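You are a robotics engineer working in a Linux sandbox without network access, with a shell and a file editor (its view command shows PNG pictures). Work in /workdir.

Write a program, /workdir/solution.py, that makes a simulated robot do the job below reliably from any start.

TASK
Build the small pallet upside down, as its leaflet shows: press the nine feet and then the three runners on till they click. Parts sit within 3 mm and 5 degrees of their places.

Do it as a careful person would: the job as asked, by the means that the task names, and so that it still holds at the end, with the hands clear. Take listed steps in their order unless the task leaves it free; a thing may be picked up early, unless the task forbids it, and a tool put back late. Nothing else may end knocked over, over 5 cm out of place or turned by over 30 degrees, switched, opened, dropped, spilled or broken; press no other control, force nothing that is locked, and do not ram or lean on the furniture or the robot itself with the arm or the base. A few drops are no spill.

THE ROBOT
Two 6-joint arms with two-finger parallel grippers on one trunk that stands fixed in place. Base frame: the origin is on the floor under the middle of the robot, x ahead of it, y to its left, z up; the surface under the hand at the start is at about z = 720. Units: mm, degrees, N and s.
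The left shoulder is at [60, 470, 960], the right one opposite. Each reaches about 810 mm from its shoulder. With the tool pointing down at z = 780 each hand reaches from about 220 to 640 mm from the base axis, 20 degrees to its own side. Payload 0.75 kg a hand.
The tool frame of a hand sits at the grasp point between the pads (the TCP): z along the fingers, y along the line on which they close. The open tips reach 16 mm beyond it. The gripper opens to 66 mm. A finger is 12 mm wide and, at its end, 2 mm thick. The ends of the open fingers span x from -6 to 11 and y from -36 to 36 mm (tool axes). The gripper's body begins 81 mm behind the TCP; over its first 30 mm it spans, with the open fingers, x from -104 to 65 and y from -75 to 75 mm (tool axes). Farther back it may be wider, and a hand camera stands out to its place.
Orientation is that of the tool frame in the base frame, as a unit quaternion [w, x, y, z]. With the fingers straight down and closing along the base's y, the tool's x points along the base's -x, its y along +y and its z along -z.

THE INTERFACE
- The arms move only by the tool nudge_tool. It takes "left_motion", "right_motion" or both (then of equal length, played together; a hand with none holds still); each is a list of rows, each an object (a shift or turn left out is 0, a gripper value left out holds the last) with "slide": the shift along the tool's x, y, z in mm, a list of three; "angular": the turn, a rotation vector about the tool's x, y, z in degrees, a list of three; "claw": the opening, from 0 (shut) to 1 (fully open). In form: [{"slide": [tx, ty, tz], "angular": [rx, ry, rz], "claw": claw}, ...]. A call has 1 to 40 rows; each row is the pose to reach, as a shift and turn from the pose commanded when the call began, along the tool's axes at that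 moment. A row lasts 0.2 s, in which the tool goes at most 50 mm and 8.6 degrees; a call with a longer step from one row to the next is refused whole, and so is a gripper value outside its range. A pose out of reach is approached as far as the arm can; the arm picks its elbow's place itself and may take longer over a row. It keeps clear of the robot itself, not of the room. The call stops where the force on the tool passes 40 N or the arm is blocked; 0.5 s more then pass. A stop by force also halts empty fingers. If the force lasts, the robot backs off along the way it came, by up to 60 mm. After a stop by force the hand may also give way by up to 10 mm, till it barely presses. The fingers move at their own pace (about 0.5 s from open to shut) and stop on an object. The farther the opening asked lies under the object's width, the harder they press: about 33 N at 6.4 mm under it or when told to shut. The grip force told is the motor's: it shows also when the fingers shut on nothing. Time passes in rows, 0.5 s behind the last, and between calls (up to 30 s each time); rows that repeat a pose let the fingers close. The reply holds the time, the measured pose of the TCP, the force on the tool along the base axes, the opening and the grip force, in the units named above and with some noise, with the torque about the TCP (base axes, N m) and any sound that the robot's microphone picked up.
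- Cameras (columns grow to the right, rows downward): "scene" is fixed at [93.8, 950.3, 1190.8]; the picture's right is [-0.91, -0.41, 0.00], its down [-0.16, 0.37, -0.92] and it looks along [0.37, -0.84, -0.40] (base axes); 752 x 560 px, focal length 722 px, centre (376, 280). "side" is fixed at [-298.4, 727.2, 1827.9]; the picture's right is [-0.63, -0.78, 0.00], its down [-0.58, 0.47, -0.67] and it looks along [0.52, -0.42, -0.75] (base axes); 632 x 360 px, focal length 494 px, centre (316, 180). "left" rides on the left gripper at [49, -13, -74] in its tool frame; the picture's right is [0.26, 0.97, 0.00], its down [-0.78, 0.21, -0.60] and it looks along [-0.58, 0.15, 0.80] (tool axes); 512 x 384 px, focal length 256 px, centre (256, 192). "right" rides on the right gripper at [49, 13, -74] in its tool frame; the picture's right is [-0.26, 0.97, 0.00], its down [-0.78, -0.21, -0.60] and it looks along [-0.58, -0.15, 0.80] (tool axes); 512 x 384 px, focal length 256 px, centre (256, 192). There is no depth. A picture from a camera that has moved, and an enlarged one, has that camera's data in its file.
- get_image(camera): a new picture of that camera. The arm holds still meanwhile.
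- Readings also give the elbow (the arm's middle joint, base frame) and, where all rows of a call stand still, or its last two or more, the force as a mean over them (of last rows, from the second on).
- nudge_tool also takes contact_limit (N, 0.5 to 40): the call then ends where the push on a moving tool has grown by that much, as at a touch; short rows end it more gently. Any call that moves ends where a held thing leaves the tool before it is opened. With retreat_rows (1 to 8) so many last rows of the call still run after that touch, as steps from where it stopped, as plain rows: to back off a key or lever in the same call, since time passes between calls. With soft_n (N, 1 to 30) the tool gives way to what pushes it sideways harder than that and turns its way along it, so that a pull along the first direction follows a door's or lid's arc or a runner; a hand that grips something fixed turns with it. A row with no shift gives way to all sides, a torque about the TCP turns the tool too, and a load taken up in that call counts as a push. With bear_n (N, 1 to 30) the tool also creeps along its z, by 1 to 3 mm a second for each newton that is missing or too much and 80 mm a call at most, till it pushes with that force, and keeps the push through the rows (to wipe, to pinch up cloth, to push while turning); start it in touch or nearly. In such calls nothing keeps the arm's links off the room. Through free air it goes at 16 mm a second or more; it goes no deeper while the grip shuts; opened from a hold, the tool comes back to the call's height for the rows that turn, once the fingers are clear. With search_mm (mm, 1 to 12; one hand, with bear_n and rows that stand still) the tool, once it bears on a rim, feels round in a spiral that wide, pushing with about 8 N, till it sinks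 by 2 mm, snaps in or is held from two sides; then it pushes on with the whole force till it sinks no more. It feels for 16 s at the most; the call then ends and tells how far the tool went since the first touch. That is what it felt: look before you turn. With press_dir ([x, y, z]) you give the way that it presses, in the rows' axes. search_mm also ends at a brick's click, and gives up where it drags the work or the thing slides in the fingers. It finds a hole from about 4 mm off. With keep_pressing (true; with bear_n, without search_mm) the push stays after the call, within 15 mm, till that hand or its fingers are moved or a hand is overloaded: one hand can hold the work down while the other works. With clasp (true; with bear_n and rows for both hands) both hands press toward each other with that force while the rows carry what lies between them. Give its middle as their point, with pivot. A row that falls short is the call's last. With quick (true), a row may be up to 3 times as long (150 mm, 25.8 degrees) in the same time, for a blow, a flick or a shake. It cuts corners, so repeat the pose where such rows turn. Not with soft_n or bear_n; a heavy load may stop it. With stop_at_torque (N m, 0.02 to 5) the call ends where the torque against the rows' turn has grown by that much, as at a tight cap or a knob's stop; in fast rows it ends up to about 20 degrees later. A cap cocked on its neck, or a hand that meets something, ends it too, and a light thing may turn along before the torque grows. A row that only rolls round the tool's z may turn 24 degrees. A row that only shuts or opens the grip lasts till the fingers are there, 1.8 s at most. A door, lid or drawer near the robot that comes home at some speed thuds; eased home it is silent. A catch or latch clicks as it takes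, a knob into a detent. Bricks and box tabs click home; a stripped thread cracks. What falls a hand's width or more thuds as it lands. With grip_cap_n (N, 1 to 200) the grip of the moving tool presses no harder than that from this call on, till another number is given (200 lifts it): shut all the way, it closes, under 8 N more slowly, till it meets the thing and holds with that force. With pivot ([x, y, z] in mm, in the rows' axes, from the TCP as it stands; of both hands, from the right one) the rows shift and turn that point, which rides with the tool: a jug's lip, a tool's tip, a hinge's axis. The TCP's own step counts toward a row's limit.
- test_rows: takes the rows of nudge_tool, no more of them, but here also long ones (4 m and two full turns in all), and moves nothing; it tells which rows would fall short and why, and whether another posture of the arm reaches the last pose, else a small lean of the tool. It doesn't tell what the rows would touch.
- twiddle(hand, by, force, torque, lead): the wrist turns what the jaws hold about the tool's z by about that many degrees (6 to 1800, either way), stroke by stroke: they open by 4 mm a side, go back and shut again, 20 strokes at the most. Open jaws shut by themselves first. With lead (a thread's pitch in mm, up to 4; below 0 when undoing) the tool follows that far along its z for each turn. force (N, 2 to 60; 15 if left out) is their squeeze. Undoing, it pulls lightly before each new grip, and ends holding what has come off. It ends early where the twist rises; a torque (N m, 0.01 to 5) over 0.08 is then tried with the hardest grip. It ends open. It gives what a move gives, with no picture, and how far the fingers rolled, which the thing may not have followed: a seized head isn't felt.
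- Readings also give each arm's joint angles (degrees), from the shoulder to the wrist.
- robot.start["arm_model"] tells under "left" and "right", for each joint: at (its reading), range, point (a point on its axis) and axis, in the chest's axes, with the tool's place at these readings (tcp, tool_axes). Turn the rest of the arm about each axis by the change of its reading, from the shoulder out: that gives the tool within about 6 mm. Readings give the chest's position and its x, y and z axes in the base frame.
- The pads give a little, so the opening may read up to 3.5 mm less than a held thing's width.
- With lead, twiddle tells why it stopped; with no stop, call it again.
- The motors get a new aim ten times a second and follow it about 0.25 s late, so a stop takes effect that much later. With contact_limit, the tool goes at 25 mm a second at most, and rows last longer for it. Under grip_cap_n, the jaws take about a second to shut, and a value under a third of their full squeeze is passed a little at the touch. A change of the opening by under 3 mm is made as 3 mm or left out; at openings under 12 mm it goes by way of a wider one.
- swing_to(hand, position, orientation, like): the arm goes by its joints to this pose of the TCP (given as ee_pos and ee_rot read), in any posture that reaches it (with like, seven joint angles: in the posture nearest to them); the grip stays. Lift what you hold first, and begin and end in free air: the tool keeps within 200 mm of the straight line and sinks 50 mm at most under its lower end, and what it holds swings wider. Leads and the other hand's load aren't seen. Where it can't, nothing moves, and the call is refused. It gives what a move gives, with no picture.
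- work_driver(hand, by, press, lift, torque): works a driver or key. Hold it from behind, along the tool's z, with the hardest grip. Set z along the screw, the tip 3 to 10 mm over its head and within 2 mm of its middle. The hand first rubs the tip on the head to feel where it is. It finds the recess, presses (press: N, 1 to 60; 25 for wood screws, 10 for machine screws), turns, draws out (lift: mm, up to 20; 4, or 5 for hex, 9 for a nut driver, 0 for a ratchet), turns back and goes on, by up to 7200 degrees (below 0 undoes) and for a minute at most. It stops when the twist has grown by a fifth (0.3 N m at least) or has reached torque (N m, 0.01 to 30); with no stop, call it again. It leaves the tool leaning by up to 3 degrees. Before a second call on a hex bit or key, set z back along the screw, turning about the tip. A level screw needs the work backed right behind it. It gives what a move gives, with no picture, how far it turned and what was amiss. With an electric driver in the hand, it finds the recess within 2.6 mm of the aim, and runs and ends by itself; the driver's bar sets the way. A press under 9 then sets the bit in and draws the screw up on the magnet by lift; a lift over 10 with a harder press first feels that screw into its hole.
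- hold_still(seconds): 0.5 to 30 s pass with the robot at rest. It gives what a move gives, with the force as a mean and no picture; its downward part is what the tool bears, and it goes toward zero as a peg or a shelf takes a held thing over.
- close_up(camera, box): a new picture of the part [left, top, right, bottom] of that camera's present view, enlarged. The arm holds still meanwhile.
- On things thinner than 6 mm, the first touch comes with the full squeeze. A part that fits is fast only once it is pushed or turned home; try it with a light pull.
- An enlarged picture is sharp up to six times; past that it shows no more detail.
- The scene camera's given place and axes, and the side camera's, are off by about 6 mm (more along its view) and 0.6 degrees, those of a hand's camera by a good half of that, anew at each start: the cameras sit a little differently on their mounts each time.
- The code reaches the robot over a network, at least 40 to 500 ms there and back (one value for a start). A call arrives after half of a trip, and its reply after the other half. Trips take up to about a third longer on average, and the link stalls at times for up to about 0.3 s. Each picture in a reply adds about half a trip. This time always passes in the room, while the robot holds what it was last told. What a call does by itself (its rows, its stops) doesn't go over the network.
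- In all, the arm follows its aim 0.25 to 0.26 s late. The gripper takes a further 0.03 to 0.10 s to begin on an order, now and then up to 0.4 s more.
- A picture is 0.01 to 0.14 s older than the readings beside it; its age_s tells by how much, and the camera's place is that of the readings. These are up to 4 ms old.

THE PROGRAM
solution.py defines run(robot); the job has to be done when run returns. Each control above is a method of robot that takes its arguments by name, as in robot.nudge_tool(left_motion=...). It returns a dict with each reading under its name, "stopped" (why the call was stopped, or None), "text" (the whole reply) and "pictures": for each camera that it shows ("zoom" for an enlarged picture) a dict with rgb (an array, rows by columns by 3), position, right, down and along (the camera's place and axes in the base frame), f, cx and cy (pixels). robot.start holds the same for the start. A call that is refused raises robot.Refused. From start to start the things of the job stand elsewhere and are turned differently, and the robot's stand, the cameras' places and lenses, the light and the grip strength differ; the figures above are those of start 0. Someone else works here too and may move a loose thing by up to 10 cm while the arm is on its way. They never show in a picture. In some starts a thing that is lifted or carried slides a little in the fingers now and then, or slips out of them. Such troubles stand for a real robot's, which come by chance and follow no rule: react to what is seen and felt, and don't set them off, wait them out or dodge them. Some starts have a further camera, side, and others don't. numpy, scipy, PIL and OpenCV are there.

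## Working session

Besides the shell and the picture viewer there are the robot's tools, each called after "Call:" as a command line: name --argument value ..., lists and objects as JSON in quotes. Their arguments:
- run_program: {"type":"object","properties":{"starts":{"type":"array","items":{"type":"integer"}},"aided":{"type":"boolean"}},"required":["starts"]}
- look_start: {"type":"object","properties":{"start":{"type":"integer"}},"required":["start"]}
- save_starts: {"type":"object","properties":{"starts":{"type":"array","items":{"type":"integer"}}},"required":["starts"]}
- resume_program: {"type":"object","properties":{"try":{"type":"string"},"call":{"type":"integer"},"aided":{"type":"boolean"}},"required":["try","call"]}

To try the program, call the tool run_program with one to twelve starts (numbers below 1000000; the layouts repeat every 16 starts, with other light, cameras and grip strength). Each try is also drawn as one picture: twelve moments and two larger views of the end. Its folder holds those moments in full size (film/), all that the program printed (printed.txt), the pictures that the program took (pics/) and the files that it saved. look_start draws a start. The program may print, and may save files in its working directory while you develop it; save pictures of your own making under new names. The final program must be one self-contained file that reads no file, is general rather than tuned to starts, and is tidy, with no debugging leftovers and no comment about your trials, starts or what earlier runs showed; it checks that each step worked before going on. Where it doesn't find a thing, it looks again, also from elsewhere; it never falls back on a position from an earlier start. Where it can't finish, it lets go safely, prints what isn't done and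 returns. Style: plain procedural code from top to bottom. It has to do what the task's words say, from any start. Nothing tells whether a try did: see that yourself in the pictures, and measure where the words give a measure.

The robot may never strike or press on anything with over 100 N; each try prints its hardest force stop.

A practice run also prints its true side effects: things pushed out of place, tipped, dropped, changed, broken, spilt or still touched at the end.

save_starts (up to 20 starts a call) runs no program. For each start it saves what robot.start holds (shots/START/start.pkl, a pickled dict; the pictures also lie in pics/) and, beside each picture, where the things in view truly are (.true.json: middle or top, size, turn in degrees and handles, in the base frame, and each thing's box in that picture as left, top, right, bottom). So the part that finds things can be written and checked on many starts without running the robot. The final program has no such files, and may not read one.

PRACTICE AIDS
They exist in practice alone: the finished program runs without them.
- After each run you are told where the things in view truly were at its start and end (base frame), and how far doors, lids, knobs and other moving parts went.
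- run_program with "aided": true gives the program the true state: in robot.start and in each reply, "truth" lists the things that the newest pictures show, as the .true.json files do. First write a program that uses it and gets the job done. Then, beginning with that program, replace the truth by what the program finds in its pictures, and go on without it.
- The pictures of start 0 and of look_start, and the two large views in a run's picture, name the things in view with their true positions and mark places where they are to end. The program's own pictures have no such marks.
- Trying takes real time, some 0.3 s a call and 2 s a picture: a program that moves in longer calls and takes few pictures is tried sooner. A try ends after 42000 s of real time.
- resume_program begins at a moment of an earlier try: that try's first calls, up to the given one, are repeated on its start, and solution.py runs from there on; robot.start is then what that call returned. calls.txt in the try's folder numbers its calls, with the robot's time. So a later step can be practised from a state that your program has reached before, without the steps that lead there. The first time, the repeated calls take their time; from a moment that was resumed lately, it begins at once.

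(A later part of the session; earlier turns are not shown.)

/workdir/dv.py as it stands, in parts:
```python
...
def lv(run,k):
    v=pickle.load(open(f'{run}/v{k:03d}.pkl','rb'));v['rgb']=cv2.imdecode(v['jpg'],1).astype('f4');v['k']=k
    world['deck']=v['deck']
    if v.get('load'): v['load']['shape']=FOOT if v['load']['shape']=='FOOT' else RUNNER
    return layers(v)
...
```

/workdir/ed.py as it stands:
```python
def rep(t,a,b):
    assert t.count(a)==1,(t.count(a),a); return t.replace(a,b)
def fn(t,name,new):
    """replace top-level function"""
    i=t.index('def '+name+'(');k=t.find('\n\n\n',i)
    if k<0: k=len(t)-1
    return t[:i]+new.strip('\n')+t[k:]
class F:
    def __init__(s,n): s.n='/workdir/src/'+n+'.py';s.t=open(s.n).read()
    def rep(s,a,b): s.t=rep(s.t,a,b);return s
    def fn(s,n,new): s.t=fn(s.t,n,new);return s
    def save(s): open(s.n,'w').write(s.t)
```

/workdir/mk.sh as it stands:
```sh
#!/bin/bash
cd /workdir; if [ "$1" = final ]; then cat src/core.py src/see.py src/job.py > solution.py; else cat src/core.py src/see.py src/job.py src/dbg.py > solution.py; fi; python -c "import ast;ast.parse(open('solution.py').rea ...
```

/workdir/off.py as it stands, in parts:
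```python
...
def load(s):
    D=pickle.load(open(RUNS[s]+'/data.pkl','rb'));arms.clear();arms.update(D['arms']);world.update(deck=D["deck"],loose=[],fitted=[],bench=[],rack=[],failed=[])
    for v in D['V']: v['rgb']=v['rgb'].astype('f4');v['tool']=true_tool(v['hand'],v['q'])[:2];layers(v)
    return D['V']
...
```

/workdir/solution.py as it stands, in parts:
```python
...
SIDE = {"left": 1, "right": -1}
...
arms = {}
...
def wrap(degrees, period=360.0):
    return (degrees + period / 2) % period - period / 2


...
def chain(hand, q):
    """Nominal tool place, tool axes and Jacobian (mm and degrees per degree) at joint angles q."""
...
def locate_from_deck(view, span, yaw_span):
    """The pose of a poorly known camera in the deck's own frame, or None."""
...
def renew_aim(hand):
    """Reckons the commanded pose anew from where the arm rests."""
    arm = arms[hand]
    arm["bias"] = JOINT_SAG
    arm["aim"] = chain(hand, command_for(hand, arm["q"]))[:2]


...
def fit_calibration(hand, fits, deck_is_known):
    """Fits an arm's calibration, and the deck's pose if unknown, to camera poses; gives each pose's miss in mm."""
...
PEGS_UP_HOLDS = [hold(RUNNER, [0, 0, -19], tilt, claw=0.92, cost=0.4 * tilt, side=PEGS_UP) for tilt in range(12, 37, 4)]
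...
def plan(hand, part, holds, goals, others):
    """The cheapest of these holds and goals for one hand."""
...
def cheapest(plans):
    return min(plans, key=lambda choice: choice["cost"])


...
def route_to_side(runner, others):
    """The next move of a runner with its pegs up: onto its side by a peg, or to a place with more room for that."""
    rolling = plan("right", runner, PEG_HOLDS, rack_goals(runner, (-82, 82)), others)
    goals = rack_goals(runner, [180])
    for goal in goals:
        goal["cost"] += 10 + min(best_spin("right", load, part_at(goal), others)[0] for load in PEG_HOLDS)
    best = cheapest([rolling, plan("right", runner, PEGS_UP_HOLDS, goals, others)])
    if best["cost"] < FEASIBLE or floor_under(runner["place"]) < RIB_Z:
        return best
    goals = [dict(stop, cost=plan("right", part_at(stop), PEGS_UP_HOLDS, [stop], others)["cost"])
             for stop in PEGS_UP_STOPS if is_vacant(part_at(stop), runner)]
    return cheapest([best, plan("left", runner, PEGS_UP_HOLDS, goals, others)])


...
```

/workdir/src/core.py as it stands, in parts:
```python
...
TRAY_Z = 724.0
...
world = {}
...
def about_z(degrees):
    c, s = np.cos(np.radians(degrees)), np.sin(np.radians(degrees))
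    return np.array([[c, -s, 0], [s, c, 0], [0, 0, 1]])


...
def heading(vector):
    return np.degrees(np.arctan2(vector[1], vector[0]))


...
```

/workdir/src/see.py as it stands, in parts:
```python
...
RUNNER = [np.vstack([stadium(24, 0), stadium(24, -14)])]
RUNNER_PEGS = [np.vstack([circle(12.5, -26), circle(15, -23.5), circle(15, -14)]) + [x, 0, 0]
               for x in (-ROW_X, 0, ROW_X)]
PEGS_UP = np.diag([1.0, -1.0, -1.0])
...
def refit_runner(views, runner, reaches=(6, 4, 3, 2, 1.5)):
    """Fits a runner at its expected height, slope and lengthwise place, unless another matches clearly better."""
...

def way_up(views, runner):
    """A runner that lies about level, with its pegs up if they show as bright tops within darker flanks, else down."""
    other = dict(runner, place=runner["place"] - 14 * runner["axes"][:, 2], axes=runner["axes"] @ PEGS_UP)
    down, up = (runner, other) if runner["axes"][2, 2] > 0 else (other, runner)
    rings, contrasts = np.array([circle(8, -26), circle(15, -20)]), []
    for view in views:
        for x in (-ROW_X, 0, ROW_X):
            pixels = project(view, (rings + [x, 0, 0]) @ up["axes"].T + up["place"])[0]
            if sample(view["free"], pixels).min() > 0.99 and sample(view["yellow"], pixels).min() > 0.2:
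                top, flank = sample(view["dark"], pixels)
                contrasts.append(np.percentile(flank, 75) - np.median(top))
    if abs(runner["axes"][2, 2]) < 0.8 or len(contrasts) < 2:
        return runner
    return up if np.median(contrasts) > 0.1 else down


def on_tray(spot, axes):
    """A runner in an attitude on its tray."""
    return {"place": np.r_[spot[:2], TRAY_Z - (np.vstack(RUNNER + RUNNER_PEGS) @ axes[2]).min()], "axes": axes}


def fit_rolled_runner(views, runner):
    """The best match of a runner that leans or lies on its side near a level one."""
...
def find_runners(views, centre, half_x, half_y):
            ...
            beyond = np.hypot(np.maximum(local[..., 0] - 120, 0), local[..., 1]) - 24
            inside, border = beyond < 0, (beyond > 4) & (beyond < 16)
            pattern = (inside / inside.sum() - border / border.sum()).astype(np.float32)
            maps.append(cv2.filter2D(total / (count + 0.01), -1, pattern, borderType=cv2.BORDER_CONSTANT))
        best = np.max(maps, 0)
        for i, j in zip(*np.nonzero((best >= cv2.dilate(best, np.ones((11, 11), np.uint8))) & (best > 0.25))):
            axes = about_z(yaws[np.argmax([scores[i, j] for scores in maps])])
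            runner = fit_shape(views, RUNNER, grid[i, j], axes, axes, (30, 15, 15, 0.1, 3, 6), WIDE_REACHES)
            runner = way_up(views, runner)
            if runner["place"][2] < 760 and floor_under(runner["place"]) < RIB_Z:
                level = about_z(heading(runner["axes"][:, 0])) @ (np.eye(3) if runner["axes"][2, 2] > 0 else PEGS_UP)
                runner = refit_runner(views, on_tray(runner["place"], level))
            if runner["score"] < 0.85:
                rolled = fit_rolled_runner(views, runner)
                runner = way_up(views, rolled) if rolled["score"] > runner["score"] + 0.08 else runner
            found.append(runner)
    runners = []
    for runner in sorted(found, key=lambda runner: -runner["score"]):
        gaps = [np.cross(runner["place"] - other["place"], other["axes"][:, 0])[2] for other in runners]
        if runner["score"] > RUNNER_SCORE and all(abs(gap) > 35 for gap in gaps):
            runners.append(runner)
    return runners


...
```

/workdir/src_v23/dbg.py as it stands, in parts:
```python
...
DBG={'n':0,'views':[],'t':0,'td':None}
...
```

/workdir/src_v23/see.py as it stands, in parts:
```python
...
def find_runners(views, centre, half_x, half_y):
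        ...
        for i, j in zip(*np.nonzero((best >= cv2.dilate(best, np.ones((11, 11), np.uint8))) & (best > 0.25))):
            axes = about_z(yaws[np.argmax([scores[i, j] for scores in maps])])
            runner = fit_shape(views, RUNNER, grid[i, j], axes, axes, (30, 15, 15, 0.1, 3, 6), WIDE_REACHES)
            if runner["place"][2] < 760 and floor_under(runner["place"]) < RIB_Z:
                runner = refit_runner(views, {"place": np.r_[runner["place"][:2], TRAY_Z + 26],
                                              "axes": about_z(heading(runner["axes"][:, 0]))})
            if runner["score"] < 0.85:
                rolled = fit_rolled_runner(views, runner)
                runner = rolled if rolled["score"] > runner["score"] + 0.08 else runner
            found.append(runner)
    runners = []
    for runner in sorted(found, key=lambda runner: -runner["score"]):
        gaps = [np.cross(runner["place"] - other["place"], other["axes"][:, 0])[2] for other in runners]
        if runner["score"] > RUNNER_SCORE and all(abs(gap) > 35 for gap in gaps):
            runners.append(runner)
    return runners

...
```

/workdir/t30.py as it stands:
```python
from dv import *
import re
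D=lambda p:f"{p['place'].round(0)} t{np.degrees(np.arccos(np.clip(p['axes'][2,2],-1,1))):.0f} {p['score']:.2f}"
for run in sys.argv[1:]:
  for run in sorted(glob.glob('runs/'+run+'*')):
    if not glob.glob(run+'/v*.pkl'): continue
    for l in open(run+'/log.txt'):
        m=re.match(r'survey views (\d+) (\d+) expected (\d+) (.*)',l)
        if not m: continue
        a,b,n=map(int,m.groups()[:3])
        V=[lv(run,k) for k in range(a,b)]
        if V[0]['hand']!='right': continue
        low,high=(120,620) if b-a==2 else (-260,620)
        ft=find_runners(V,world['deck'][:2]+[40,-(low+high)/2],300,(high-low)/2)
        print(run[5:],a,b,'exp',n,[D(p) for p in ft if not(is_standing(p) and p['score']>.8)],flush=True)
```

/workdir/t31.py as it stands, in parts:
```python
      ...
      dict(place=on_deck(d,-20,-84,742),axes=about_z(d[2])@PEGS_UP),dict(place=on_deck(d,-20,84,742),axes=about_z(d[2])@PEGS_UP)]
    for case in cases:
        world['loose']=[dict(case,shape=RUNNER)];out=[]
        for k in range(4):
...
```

View /workdir/v/a.png

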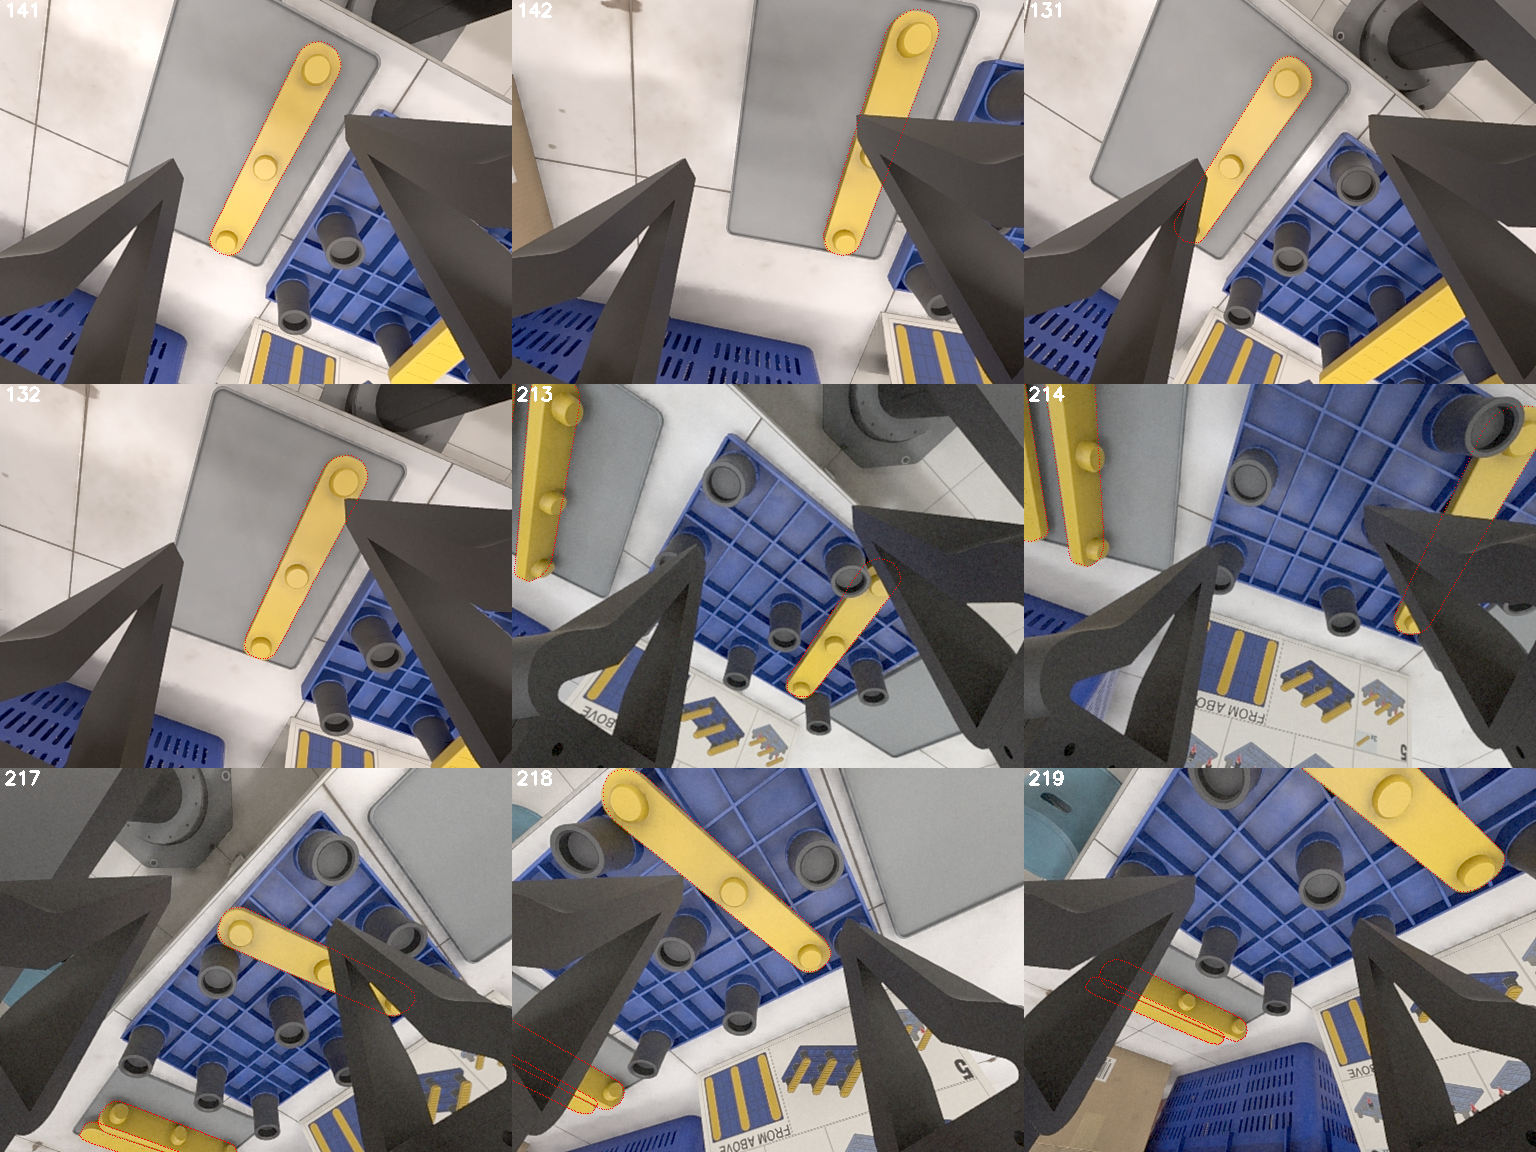

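```bash
cd /workdir && python - <<'E'
from ed import *
F('see').rep('''    return up if np.median(contrasts) > 0.1 else down


def on_tray(spot, axes):
    """A runner in an attitude on its tray."""
    return {"place": np.r_[spot[:2], TRAY_Z - (np.vstack(RUNNER + RUNNER_PEGS) @ axes[2]).min()], "axes": axes}
''','''    if np.median(contrasts) < 0.1:
        return down
    if up["axes"][2, 2] < -0.995 and up["place"][2] < TRAY_Z + 14:
        up = on_tray(up["place"], about_z(heading(up["axes"][:, 0])) @ PEGS_UP)
    return refit_runner(views, up)
''').rep('''def way_up(views''','''def on_tray(spot, axes):
    """A runner in an attitude on its tray."""
    return {"place": np.r_[spot[:2], TRAY_Z - (np.vstack(RUNNER + RUNNER_PEGS) @ axes[2]).min()], "axes": axes}


def way_up(views''').rep('''            runner = way_up(views, runner)
''','').rep('''                level = about_z(heading(runner["axes"][:, 0])) @ (np.eye(3) if runner["axes"][2, 2] > 0 else PEGS_UP)
                runner = refit_runner(views, on_tray(runner["place"], level))
''','''                runner = refit_runner(views, on_tray(runner["place"], about_z(heading(runner["axes"][:, 0]))))
''').rep('''runner = way_up(views, rolled) if rolled["score"]''','''runner = rolled if rolled["score"]''').rep('''            found.append(runner)
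''','''            found.append(way_up(views, runner))
''').save()
E
python t30.py 037_start222 021_start123 037_start23 025 | grep -v '\[\]'
python - <<'E'
s=open('t31.py').read()
s=s.replace("    for case in cases:\n","    FT=world['fitted'][:]\n    for n,case in enumerate(cases):\n        world['fitted']=FT[:9] if n==3 else FT\n")
open('t31.py','w').write(s)
E
python t31.py 0 4 5 6 7 9 10 11 12 14 15
```

```text
037_start222 105 111 exp 3 ['[ 382. -222.  728.] t164 0.63']
037_start222 131 133 exp 1 ['[ 381. -223.  724.] t180 0.94']
037_start222 141 143 exp 1 ['[ 383. -221.  724.] t180 0.93']
037_start222 151 153 exp 1 ['[ 383. -219.  724.] t180 0.94']
037_start222 155 157 exp 1 ['[ 385. -219.  724.] t180 0.92']
021_start123 152 162 exp 3 ['[458.  46. 766.] t29 0.96', '[ 519. -464.  749.] t5 0.73']
021_start123 164 175 exp 3 ['[451.  63. 767.] t89 0.87']
021_start123 181 191 exp 3 ['[449.  57. 766.] t92 0.78']
021_start123 193 203 exp 3 ['[ 518. -379.  749.] t87 0.84', '[449.  58. 766.] t91 0.83', '[ 519. -464.  749.] t4 0.77']
021_start123 211 221 exp 3 ['[437.  59. 743.] t180 0.87', '[ 518. -380.  749.] t88 0.84', '[ 519. -452.  750.] t6 0.74']
025_start107 4 6 exp 3 ['[ 506. -249.  750.] t47 0.93']
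025_start107 6 8 exp 3 ['[ 505. -257.  752.] t22 0.91']
025_start107 22 28 exp 3 ['[ 505. -257.  751.] t24 0.87']
025_start107 47 49 exp 1 ['[ 506. -242.  746.] t49 0.93']
025_start107 49 51 exp 1 ['[ 507. -249.  749.] t29 0.92']
025_start107 55 57 exp 1 ['[ 507. -250.  748.] t25 0.91']
025_start107 57 59 exp 1 ['[ 507. -249.  749.] t31 0.92']
025_start107 59 61 exp 1 ['[ 506. -250.  747.] t25 0.93']
025_start107 61 63 exp 1 ['[ 508. -249.  743.] t28 0.94']
025_start107 63 65 exp 1 ['[ 507. -249.  749.] t31 0.92']
LAYOUT 0 [400.  80.  -0.]
   r w29 c31/10 [  20.   45.  101.   71.   48. -135.] [  2.  42. 110.  67.  54.  34.]
   r w29 c28/21 [ 32.  51.  86. -33.  81. -29.] [   2.   42.  110.   67.   54. -146.]
   r w29 c138/21 [45. 45. 94. 85. 31. 59.] [   2.   42.  110.   67.   54. -146.]
   l w47 c120/27 > r w47 c70/17 > r w29 c28/10 [ 42.  57.  73. -36.  86. 144.] [  2.  42. 110.  67.  54.  34.]
LAYOUT 4 [450.  80.   2.]
   r w29 c30/10 [  16.   47.   94.   68.   57. -133.] [-1. 46. 98. 64. 63. 39.]
   r w29 c27/20 [ 30.  51.  86. -32.  78. -35.] [  -1.   46.   98.   64.   63. -141.]
   r w29 c137/20 [37. 49. 85. 81. 37. 67.] [  -1.   46.   98.   64.   63. -141.]
   l w47 c120/31 > r w47 c65/14 > r w29 c28/10 [ 40.  54.  78. -34.  80. 140.] [-1. 46. 98. 64. 63. 39.]
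LAYOUT 5 [454.  90.   1.]
   r w29 c32/11 [  19.   43.  105.   79.   50. -133.] [  0.  40. 114.  76.  56.  35.]
   r w29 c27/22 [ 31.  49.  89. -27.  85. -23.] [   0.   40.  114.   76.   56. -145.]
   r w29 c139/22 [39. 50. 83. 77. 39. 74.] [   0.   40.  114.   76.   56. -145.]
   l w47 c117/27 > r w47 c69/13 > r w29 c30/11 [ 45.  49.  89. -40.  76. 145.] [  0.  40. 114.  76.  56.  35.]
LAYOUT 6 [480.  30.  -3.]
   r w29 c30/10 [  14.   42.  108.   68.   53. -137.] [ -6.  41. 112.  61.  60.  35.]
   r w29 c27/21 [ 28.  46.  97. -38.  77. -25.] [  -6.   41.  112.   61.   60. -145.]
   r w29 c137/21 [35. 47. 89. 75. 39. 67.] [  -6.   41.  112.   61.   60. -145.]
   l w47 c146/32 > r w47 c71/16 > r w29 c28/10 [   0.   45.  100.   46.   69. -142.] [ -6.  41. 112.  61.  60.  35.]
LAYOUT 7 [485.  69.  -2.]
   r w29 c31/11 [  16.   50.   89.   69.   54. -128.] [-0. 47. 97. 68. 59. 41.]
   r w29 c27/21 [ 28.  56.  74. -29.  87. -37.] [  -0.   47.   97.   68.   59. -139.]
   r w29 c137/21 [36. 52. 77. 74. 38. 73.] [  -0.   47.   97.   68.   59. -139.]
   l w47 c140/34 > r w47 c75/16 > r w29 c31/11 [   3.   46.   98.   68.   56. -137.] [-0. 47. 97. 68. 59. 41.]
LAYOUT 9 [482. 127.   1.]
   r w29 c30/11 [  25.   50.   87.   66.   53. -127.] [ 9. 46. 99. 66. 57. 39.]
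   r w29 c28/21 [ 36.  58.  69. -32.  92. -37.] [   9.   46.   99.   66.   57. -141.]
   r w29 c137/21 [42. 60. 62. 60. 42. 84.] [   9.   46.   99.   66.   57. -141.]
   l w47 c160/41 > r w47 c97/27 > r w29 c33/21 [ 15.  41. 112.  90.  41.  35.] [   9.   46.   99.   66.   57. -141.]
LAYOUT 10 [509. -22.  -0.]
   r w29 c29/10 [   4.   52.   85.   59.   55. -128.] [-11.  49.  92.  58.  61.  43.]
   r w29 c27/20 [ 15.  59.  68. -38.  89. -41.] [ -11.   49.   92.   58.   61. -137.]
   r w29 c134/20 [27. 49. 86. 67. 45. 61.] [ -11.   49.   92.   58.   61. -137.]
   r w29 c191/20 [42. 67. 47. 50. 43. 96.] [ -11.   49.   92.   58.   61. -137.]
LAYOUT 11 [463. -34.  -0.]
   r w29 c29/10 [   5.   51.   85.   58.   64. -132.] [-11.  53.  83.  53.  72.  43.]
   r w29 c27/19 [ 18.  53.  82. -40.  75. -42.] [ -11.   53.   83.   53.   72. -137.]
   r w29 c134/19 [27. 43. 98. 81. 42. 54.] [ -11.   53.   83.   53.   72. -137.]
   r w29 c136/19 [44. 58. 66. 67. 36. 86.] [ -11.   53.   83.   53.   72. -137.]
LAYOUT 12 [496. -26.   1.]
   r w29 c29/9 [   6.   44.  103.   62.   56. -139.] [-12.  44. 104.  55.  63.  35.]
   r w29 c27/20 [ 20.  47.  95. -41.  75. -32.] [ -12.   44.  104.   55.   63. -145.]
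   r w29 c135/20 [27. 47. 91. 71. 45. 60.] [ -12.   44.  104.   55.   63. -145.]
   r w29 c141/20 [42. 62. 57. 57. 41. 92.] [ -12.   44.  104.   55.   63. -145.]
LAYOUT 14 [425.  64.  -2.]
   r w29 c33/11 [  23.   42.  108.   84.   46. -139.] [  4.  39. 119.  81.  52.  29.]
   r w29 c28/23 [ 35.  48.  91. -23.  82. -24.] [   4.   39.  119.   81.   52. -151.]
   r w29 c140/23 [39. 48. 86. 81. 37. 68.] [   4.   39.  119.   81.   52. -151.]
   l w47 c118/28 > r w47 c70/18 > r w29 c34/11 [   8.   38.  118.   82.   49. -148.] [  4.  39. 119.  81.  52.  29.]
LAYOUT 15 [499.  90.   1.]
   r w29 c31/11 [  17.   46.   97.   70.   50. -131.] [ -1.  44. 105.  67.  56.  39.]
   r w29 c27/21 [ 29.  52.  82. -31.  82. -30.] [  -1.   44.  105.   67.   56. -141.]
   r w29 c137/21 [36. 55. 73. 68. 40. 78.] [  -1.   44.  105.   67.   56. -141.]
   l w47 c141/33 > r w47 c89/29 > r w29 c28/11 [ 39.  58.  70. -34.  86. 143.] [ -1.  44. 105.  67.  56.  39.]
```

```bash
cd /workdir && python - <<'E'
from ed import *
F('job').rep('''    best = cheapest([rolling, plan("right", runner, PEGS_UP_HOLDS, goals, others)])
''','''    best = cheapest([dict(rolling, cost=1.5 * rolling["cost"]), plan("right", runner, PEGS_UP_HOLDS, goals, others)])
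''').save()
E
cat > mkscen.py <<'E'
"""python mkscen.py run view nfitted [extra.py] -> solution.py that goes on from a resumed moment"""
from dv import *
import os
run=glob.glob('runs/'+sys.argv[1]+'*')[0];view=int(sys.argv[2]);nfit=int(sys.argv[3])
world.update(loose=[],fitted=[],bench=[],rack=[],failed=[]);A={};k=0
for hand in SIDE:
    fits=[];v=lv(run,k);p,a,_=chain(hand,v['q'])
    arms[hand]={'calibration':np.zeros(18),'camera_place':a.T@(v['place']-p),'camera_axes':a.T@v['axes']}
    for i in range(9):
        v=lv(run,k);k+=1;assert v['hand']==hand
        fit=locate_from_deck(v,50,6) if fits else locate_from_deck(v,170,16)
        if fit is None: continue
        fits.append(fit);m=fit_calibration(hand,fits,hand=='right')
    print(hand,m,arms[hand]['calibration'].round(1));A[hand]={k:x.tolist() for k,x in arms[hand].items()}
rack=[]
for k in range(18,view+1):
    v=pickle.load(open(f'{run}/v{k:03d}.pkl','rb'))
    if not rack and v['loose'] and v['loose'][0]['shape']=='RUNNER': rack=[(p['place'][:2].tolist(),float(heading(p['axes'][:,0]))) for p in v['loose']]
os.system('./mk.sh')
open('solution.py','a').write(f'''
_su=set_up
def set_up(robot):
    st=dict(robot.hold_still(seconds=1));st['pictures']={{h:robot.get_image(camera=h)['pictures'][h] for h in SIDE}}
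    im=robot.get_image(camera='scene')
    if 'truth' in im: st['truth']=im['truth']
    robot.start=st;_su(robot)
    for h,a in {A}.items(): arms[h].update({{k:np.array(x) for k,x in a.items()}});renew_aim(h)
    world['deck']=np.array({v['deck'].tolist()});world['rack']=[(np.array(p),y) for p,y in {rack}];world['bench']=[np.zeros(2)]
    dk=[t for t in st.get('truth',[]) if t['name']=='pallet deck']
    if dk: DBG['td']=(np.array(dk[0]['centre'][:2]+[wrap(dk[0]['yaw']+90,180)]),world['deck'].copy())
def calibrate(robot,hand,k): pass
_uh=use_hand
def use_hand(robot,hand):
    if world['fitted']: _uh(robot,hand)
_fs=fill_seat
def fill_seat(robot,seat,n):
    if len(world['fitted'])<{nfit}: world['fitted'].append(seat)
    else: _fs(robot,seat,n)
'''+(open(sys.argv[4]).read() if len(sys.argv)>4 else ''))
E
python mkscen.py 037_start222 128 11; grep calibrated runs/037_start222/log.txt; awk '$2+0>772 && $2+0<781' runs/037_start222/calls.txt
```

```text
left [1.26 0.38 0.46 0.37 0.6  1.41 0.76 0.69 0.56] [-0.  -0.3 -0.2  5.2  3.2 -0.3 -1.7 -1.4  1.1  0.2 -0.5  0.   0.  -0.  -0.3 -0.3  0.3 -0.2]
right [1.07 0.25 0.34 0.97 0.54 0.66 0.6  0.79 0.56] [ -0.6   0.5   0.1  -3.8  -0.3   0.4  -0.8  -1.3   1.3   0.2   0.1   0.  -38.3  -0.1   0.4  -0.5  -0.6  -0.2]
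calibrated left [ 0.  -0.3 -0.2  5.2  3.2 -0.3 -1.7 -1.4  1.1  0.2 -0.5  0.   0.  -0.  -0.3 -0.3  0.3 -0.2] [424.   64.7  -1.7]
calibrated right [ -0.6   0.5   0.1  -3.8  -0.3   0.4  -0.8  -1.3   1.3   0.2   0.1   0.  -38.3  -0.1   0.4  -0.5  -0.6  -0.2] [424.   64.7  -1.7]
474 773.3 s nudge_tool
475 774.3 s nudge_tool
476 775.7 s nudge_tool
477 777.1 s nudge_tool
478 777.2 s get_image
```

```bash
cd /workdir && ls && wc -l src/*.py solution.py && cat mk.sh && cat mkscen.py
```

```text
c211.pkl
cal1.py
cal2.py
dv.py
ed.py
final_v22.py
fit1.py
fit2.py
fit3.py
found.pkl
fr1.py
fr2.py
gp.py
kin.py
lay.py
mk.sh
mkcal.py
mkscen.py
mont.py
off.py
pics
refit.py
rp.py
runs
shots
solution.py
src
src_v20
src_v21
src_v22
src_v23
start0
stiff.py
sv.py
t1.py
t10.py
t11.py
t12.py
t13.py
t14.py
t15.py
t16.py
t17.py
t18.py
t19.py
t2.py
t20.py
t21.py
t22.py
t23.py
t24.py
t25.py
t26.py
t27.py
t28.py
t29.py
t3.py
t30.py
t31.py
t32.py
t4.py
t5.py
t6.py
t7.py
t8.py
t9.py
t9b.py
v
vis.py
     6 src/cal107.py
     6 src/cal108.py
   660 src/core.py
    91 src/dbg.py
    23 src/exp1.py
    45 src/exp2.py
   105 src/exp3.py
    78 src/exp4.py
    24 src/exp5.py
    15 src/exp6.py
   552 src/job.py
    14 src/scen.py
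    27 src/scen2.py
    11 src/scen3.py
    13 src/scen4.py
   409 src/see.py
  1731 solution.py
  3810 total
#!/bin/bash
cd /workdir; if [ "$1" = final ]; then cat src/core.py src/see.py src/job.py > solution.py; else cat src/core.py src/see.py src/job.py src/dbg.py > solution.py; fi; python -c "import ast;ast.parse(open('solution.py').read())"
"""python mkscen.py run view nfitted [extra.py] -> solution.py that goes on from a resumed moment"""
from dv import *
import os
run=glob.glob('runs/'+sys.argv[1]+'*')[0];view=int(sys.argv[2]);nfit=int(sys.argv[3])
world.update(loose=[],fitted=[],bench=[],rack=[],failed=[]);A={};k=0
for hand in SIDE:
    fits=[];v=lv(run,k);p,a,_=chain(hand,v['q'])
    arms[hand]={'calibration':np.zeros(18),'camera_place':a.T@(v['place']-p),'camera_axes':a.T@v['axes']}
    for i in range(9):
        v=lv(run,k);k+=1;assert v['hand']==hand
        fit=locate_from_deck(v,50,6) if fits else locate_from_deck(v,170,16)
        if fit is None: continue
        fits.append(fit);m=fit_calibration(hand,fits,hand=='right')
    print(hand,m,arms[hand]['calibration'].round(1));A[hand]={k:x.tolist() for k,x in arms[hand].items()}
rack=[]
for k in range(18,view+1):
    v=pickle.load(open(f'{run}/v{k:03d}.pkl','rb'))
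    if not rack and v['loose'] and v['loose'][0]['shape']=='RUNNER': rack=[(p['place'][:2].tolist(),float(heading(p['axes'][:,0]))) for p in v['loose']]
os.system('./mk.sh')
open('solution.py','a').write(f'''
_su=set_up
def set_up(robot):
    st=dict(robot.hold_still(seconds=1));st['pictures']={{h:robot.get_image(camera=h)['pictures'][h] for h in SIDE}}
    im=robot.get_image(camera='scene')
    if 'truth' in im: st['truth']=im['truth']
    robot.start=st;_su(robot)
    for h,a in {A}.items(): arms[h].update({{k:np.array(x) for k,x in a.items()}});renew_aim(h)
    world['deck']=np.array({v['deck'].tolist()});world['rack']=[(np.array(p),y) for p,y in {rack}];world['bench']=[np.zeros(2)]
    dk=[t for t in st.get('truth',[]) if t['name']=='pallet deck']
    if dk: DBG['td']=(np.array(dk[0]['centre'][:2]+[wrap(dk[0]['yaw']+90,180)]),world['deck'].copy())
def calibrate(robot,hand,k): pass
_uh=use_hand
def use_hand(robot,hand):
    if world['fitted']: _uh(robot,hand)
_fs=fill_seat
def fill_seat(robot,seat,n):
    if len(world['fitted'])<{nfit}: world['fitted'].append(seat)
    else: _fs(robot,seat,n)
'''+(open(sys.argv[4]).read() if len(sys.argv)>4 else ''))
```

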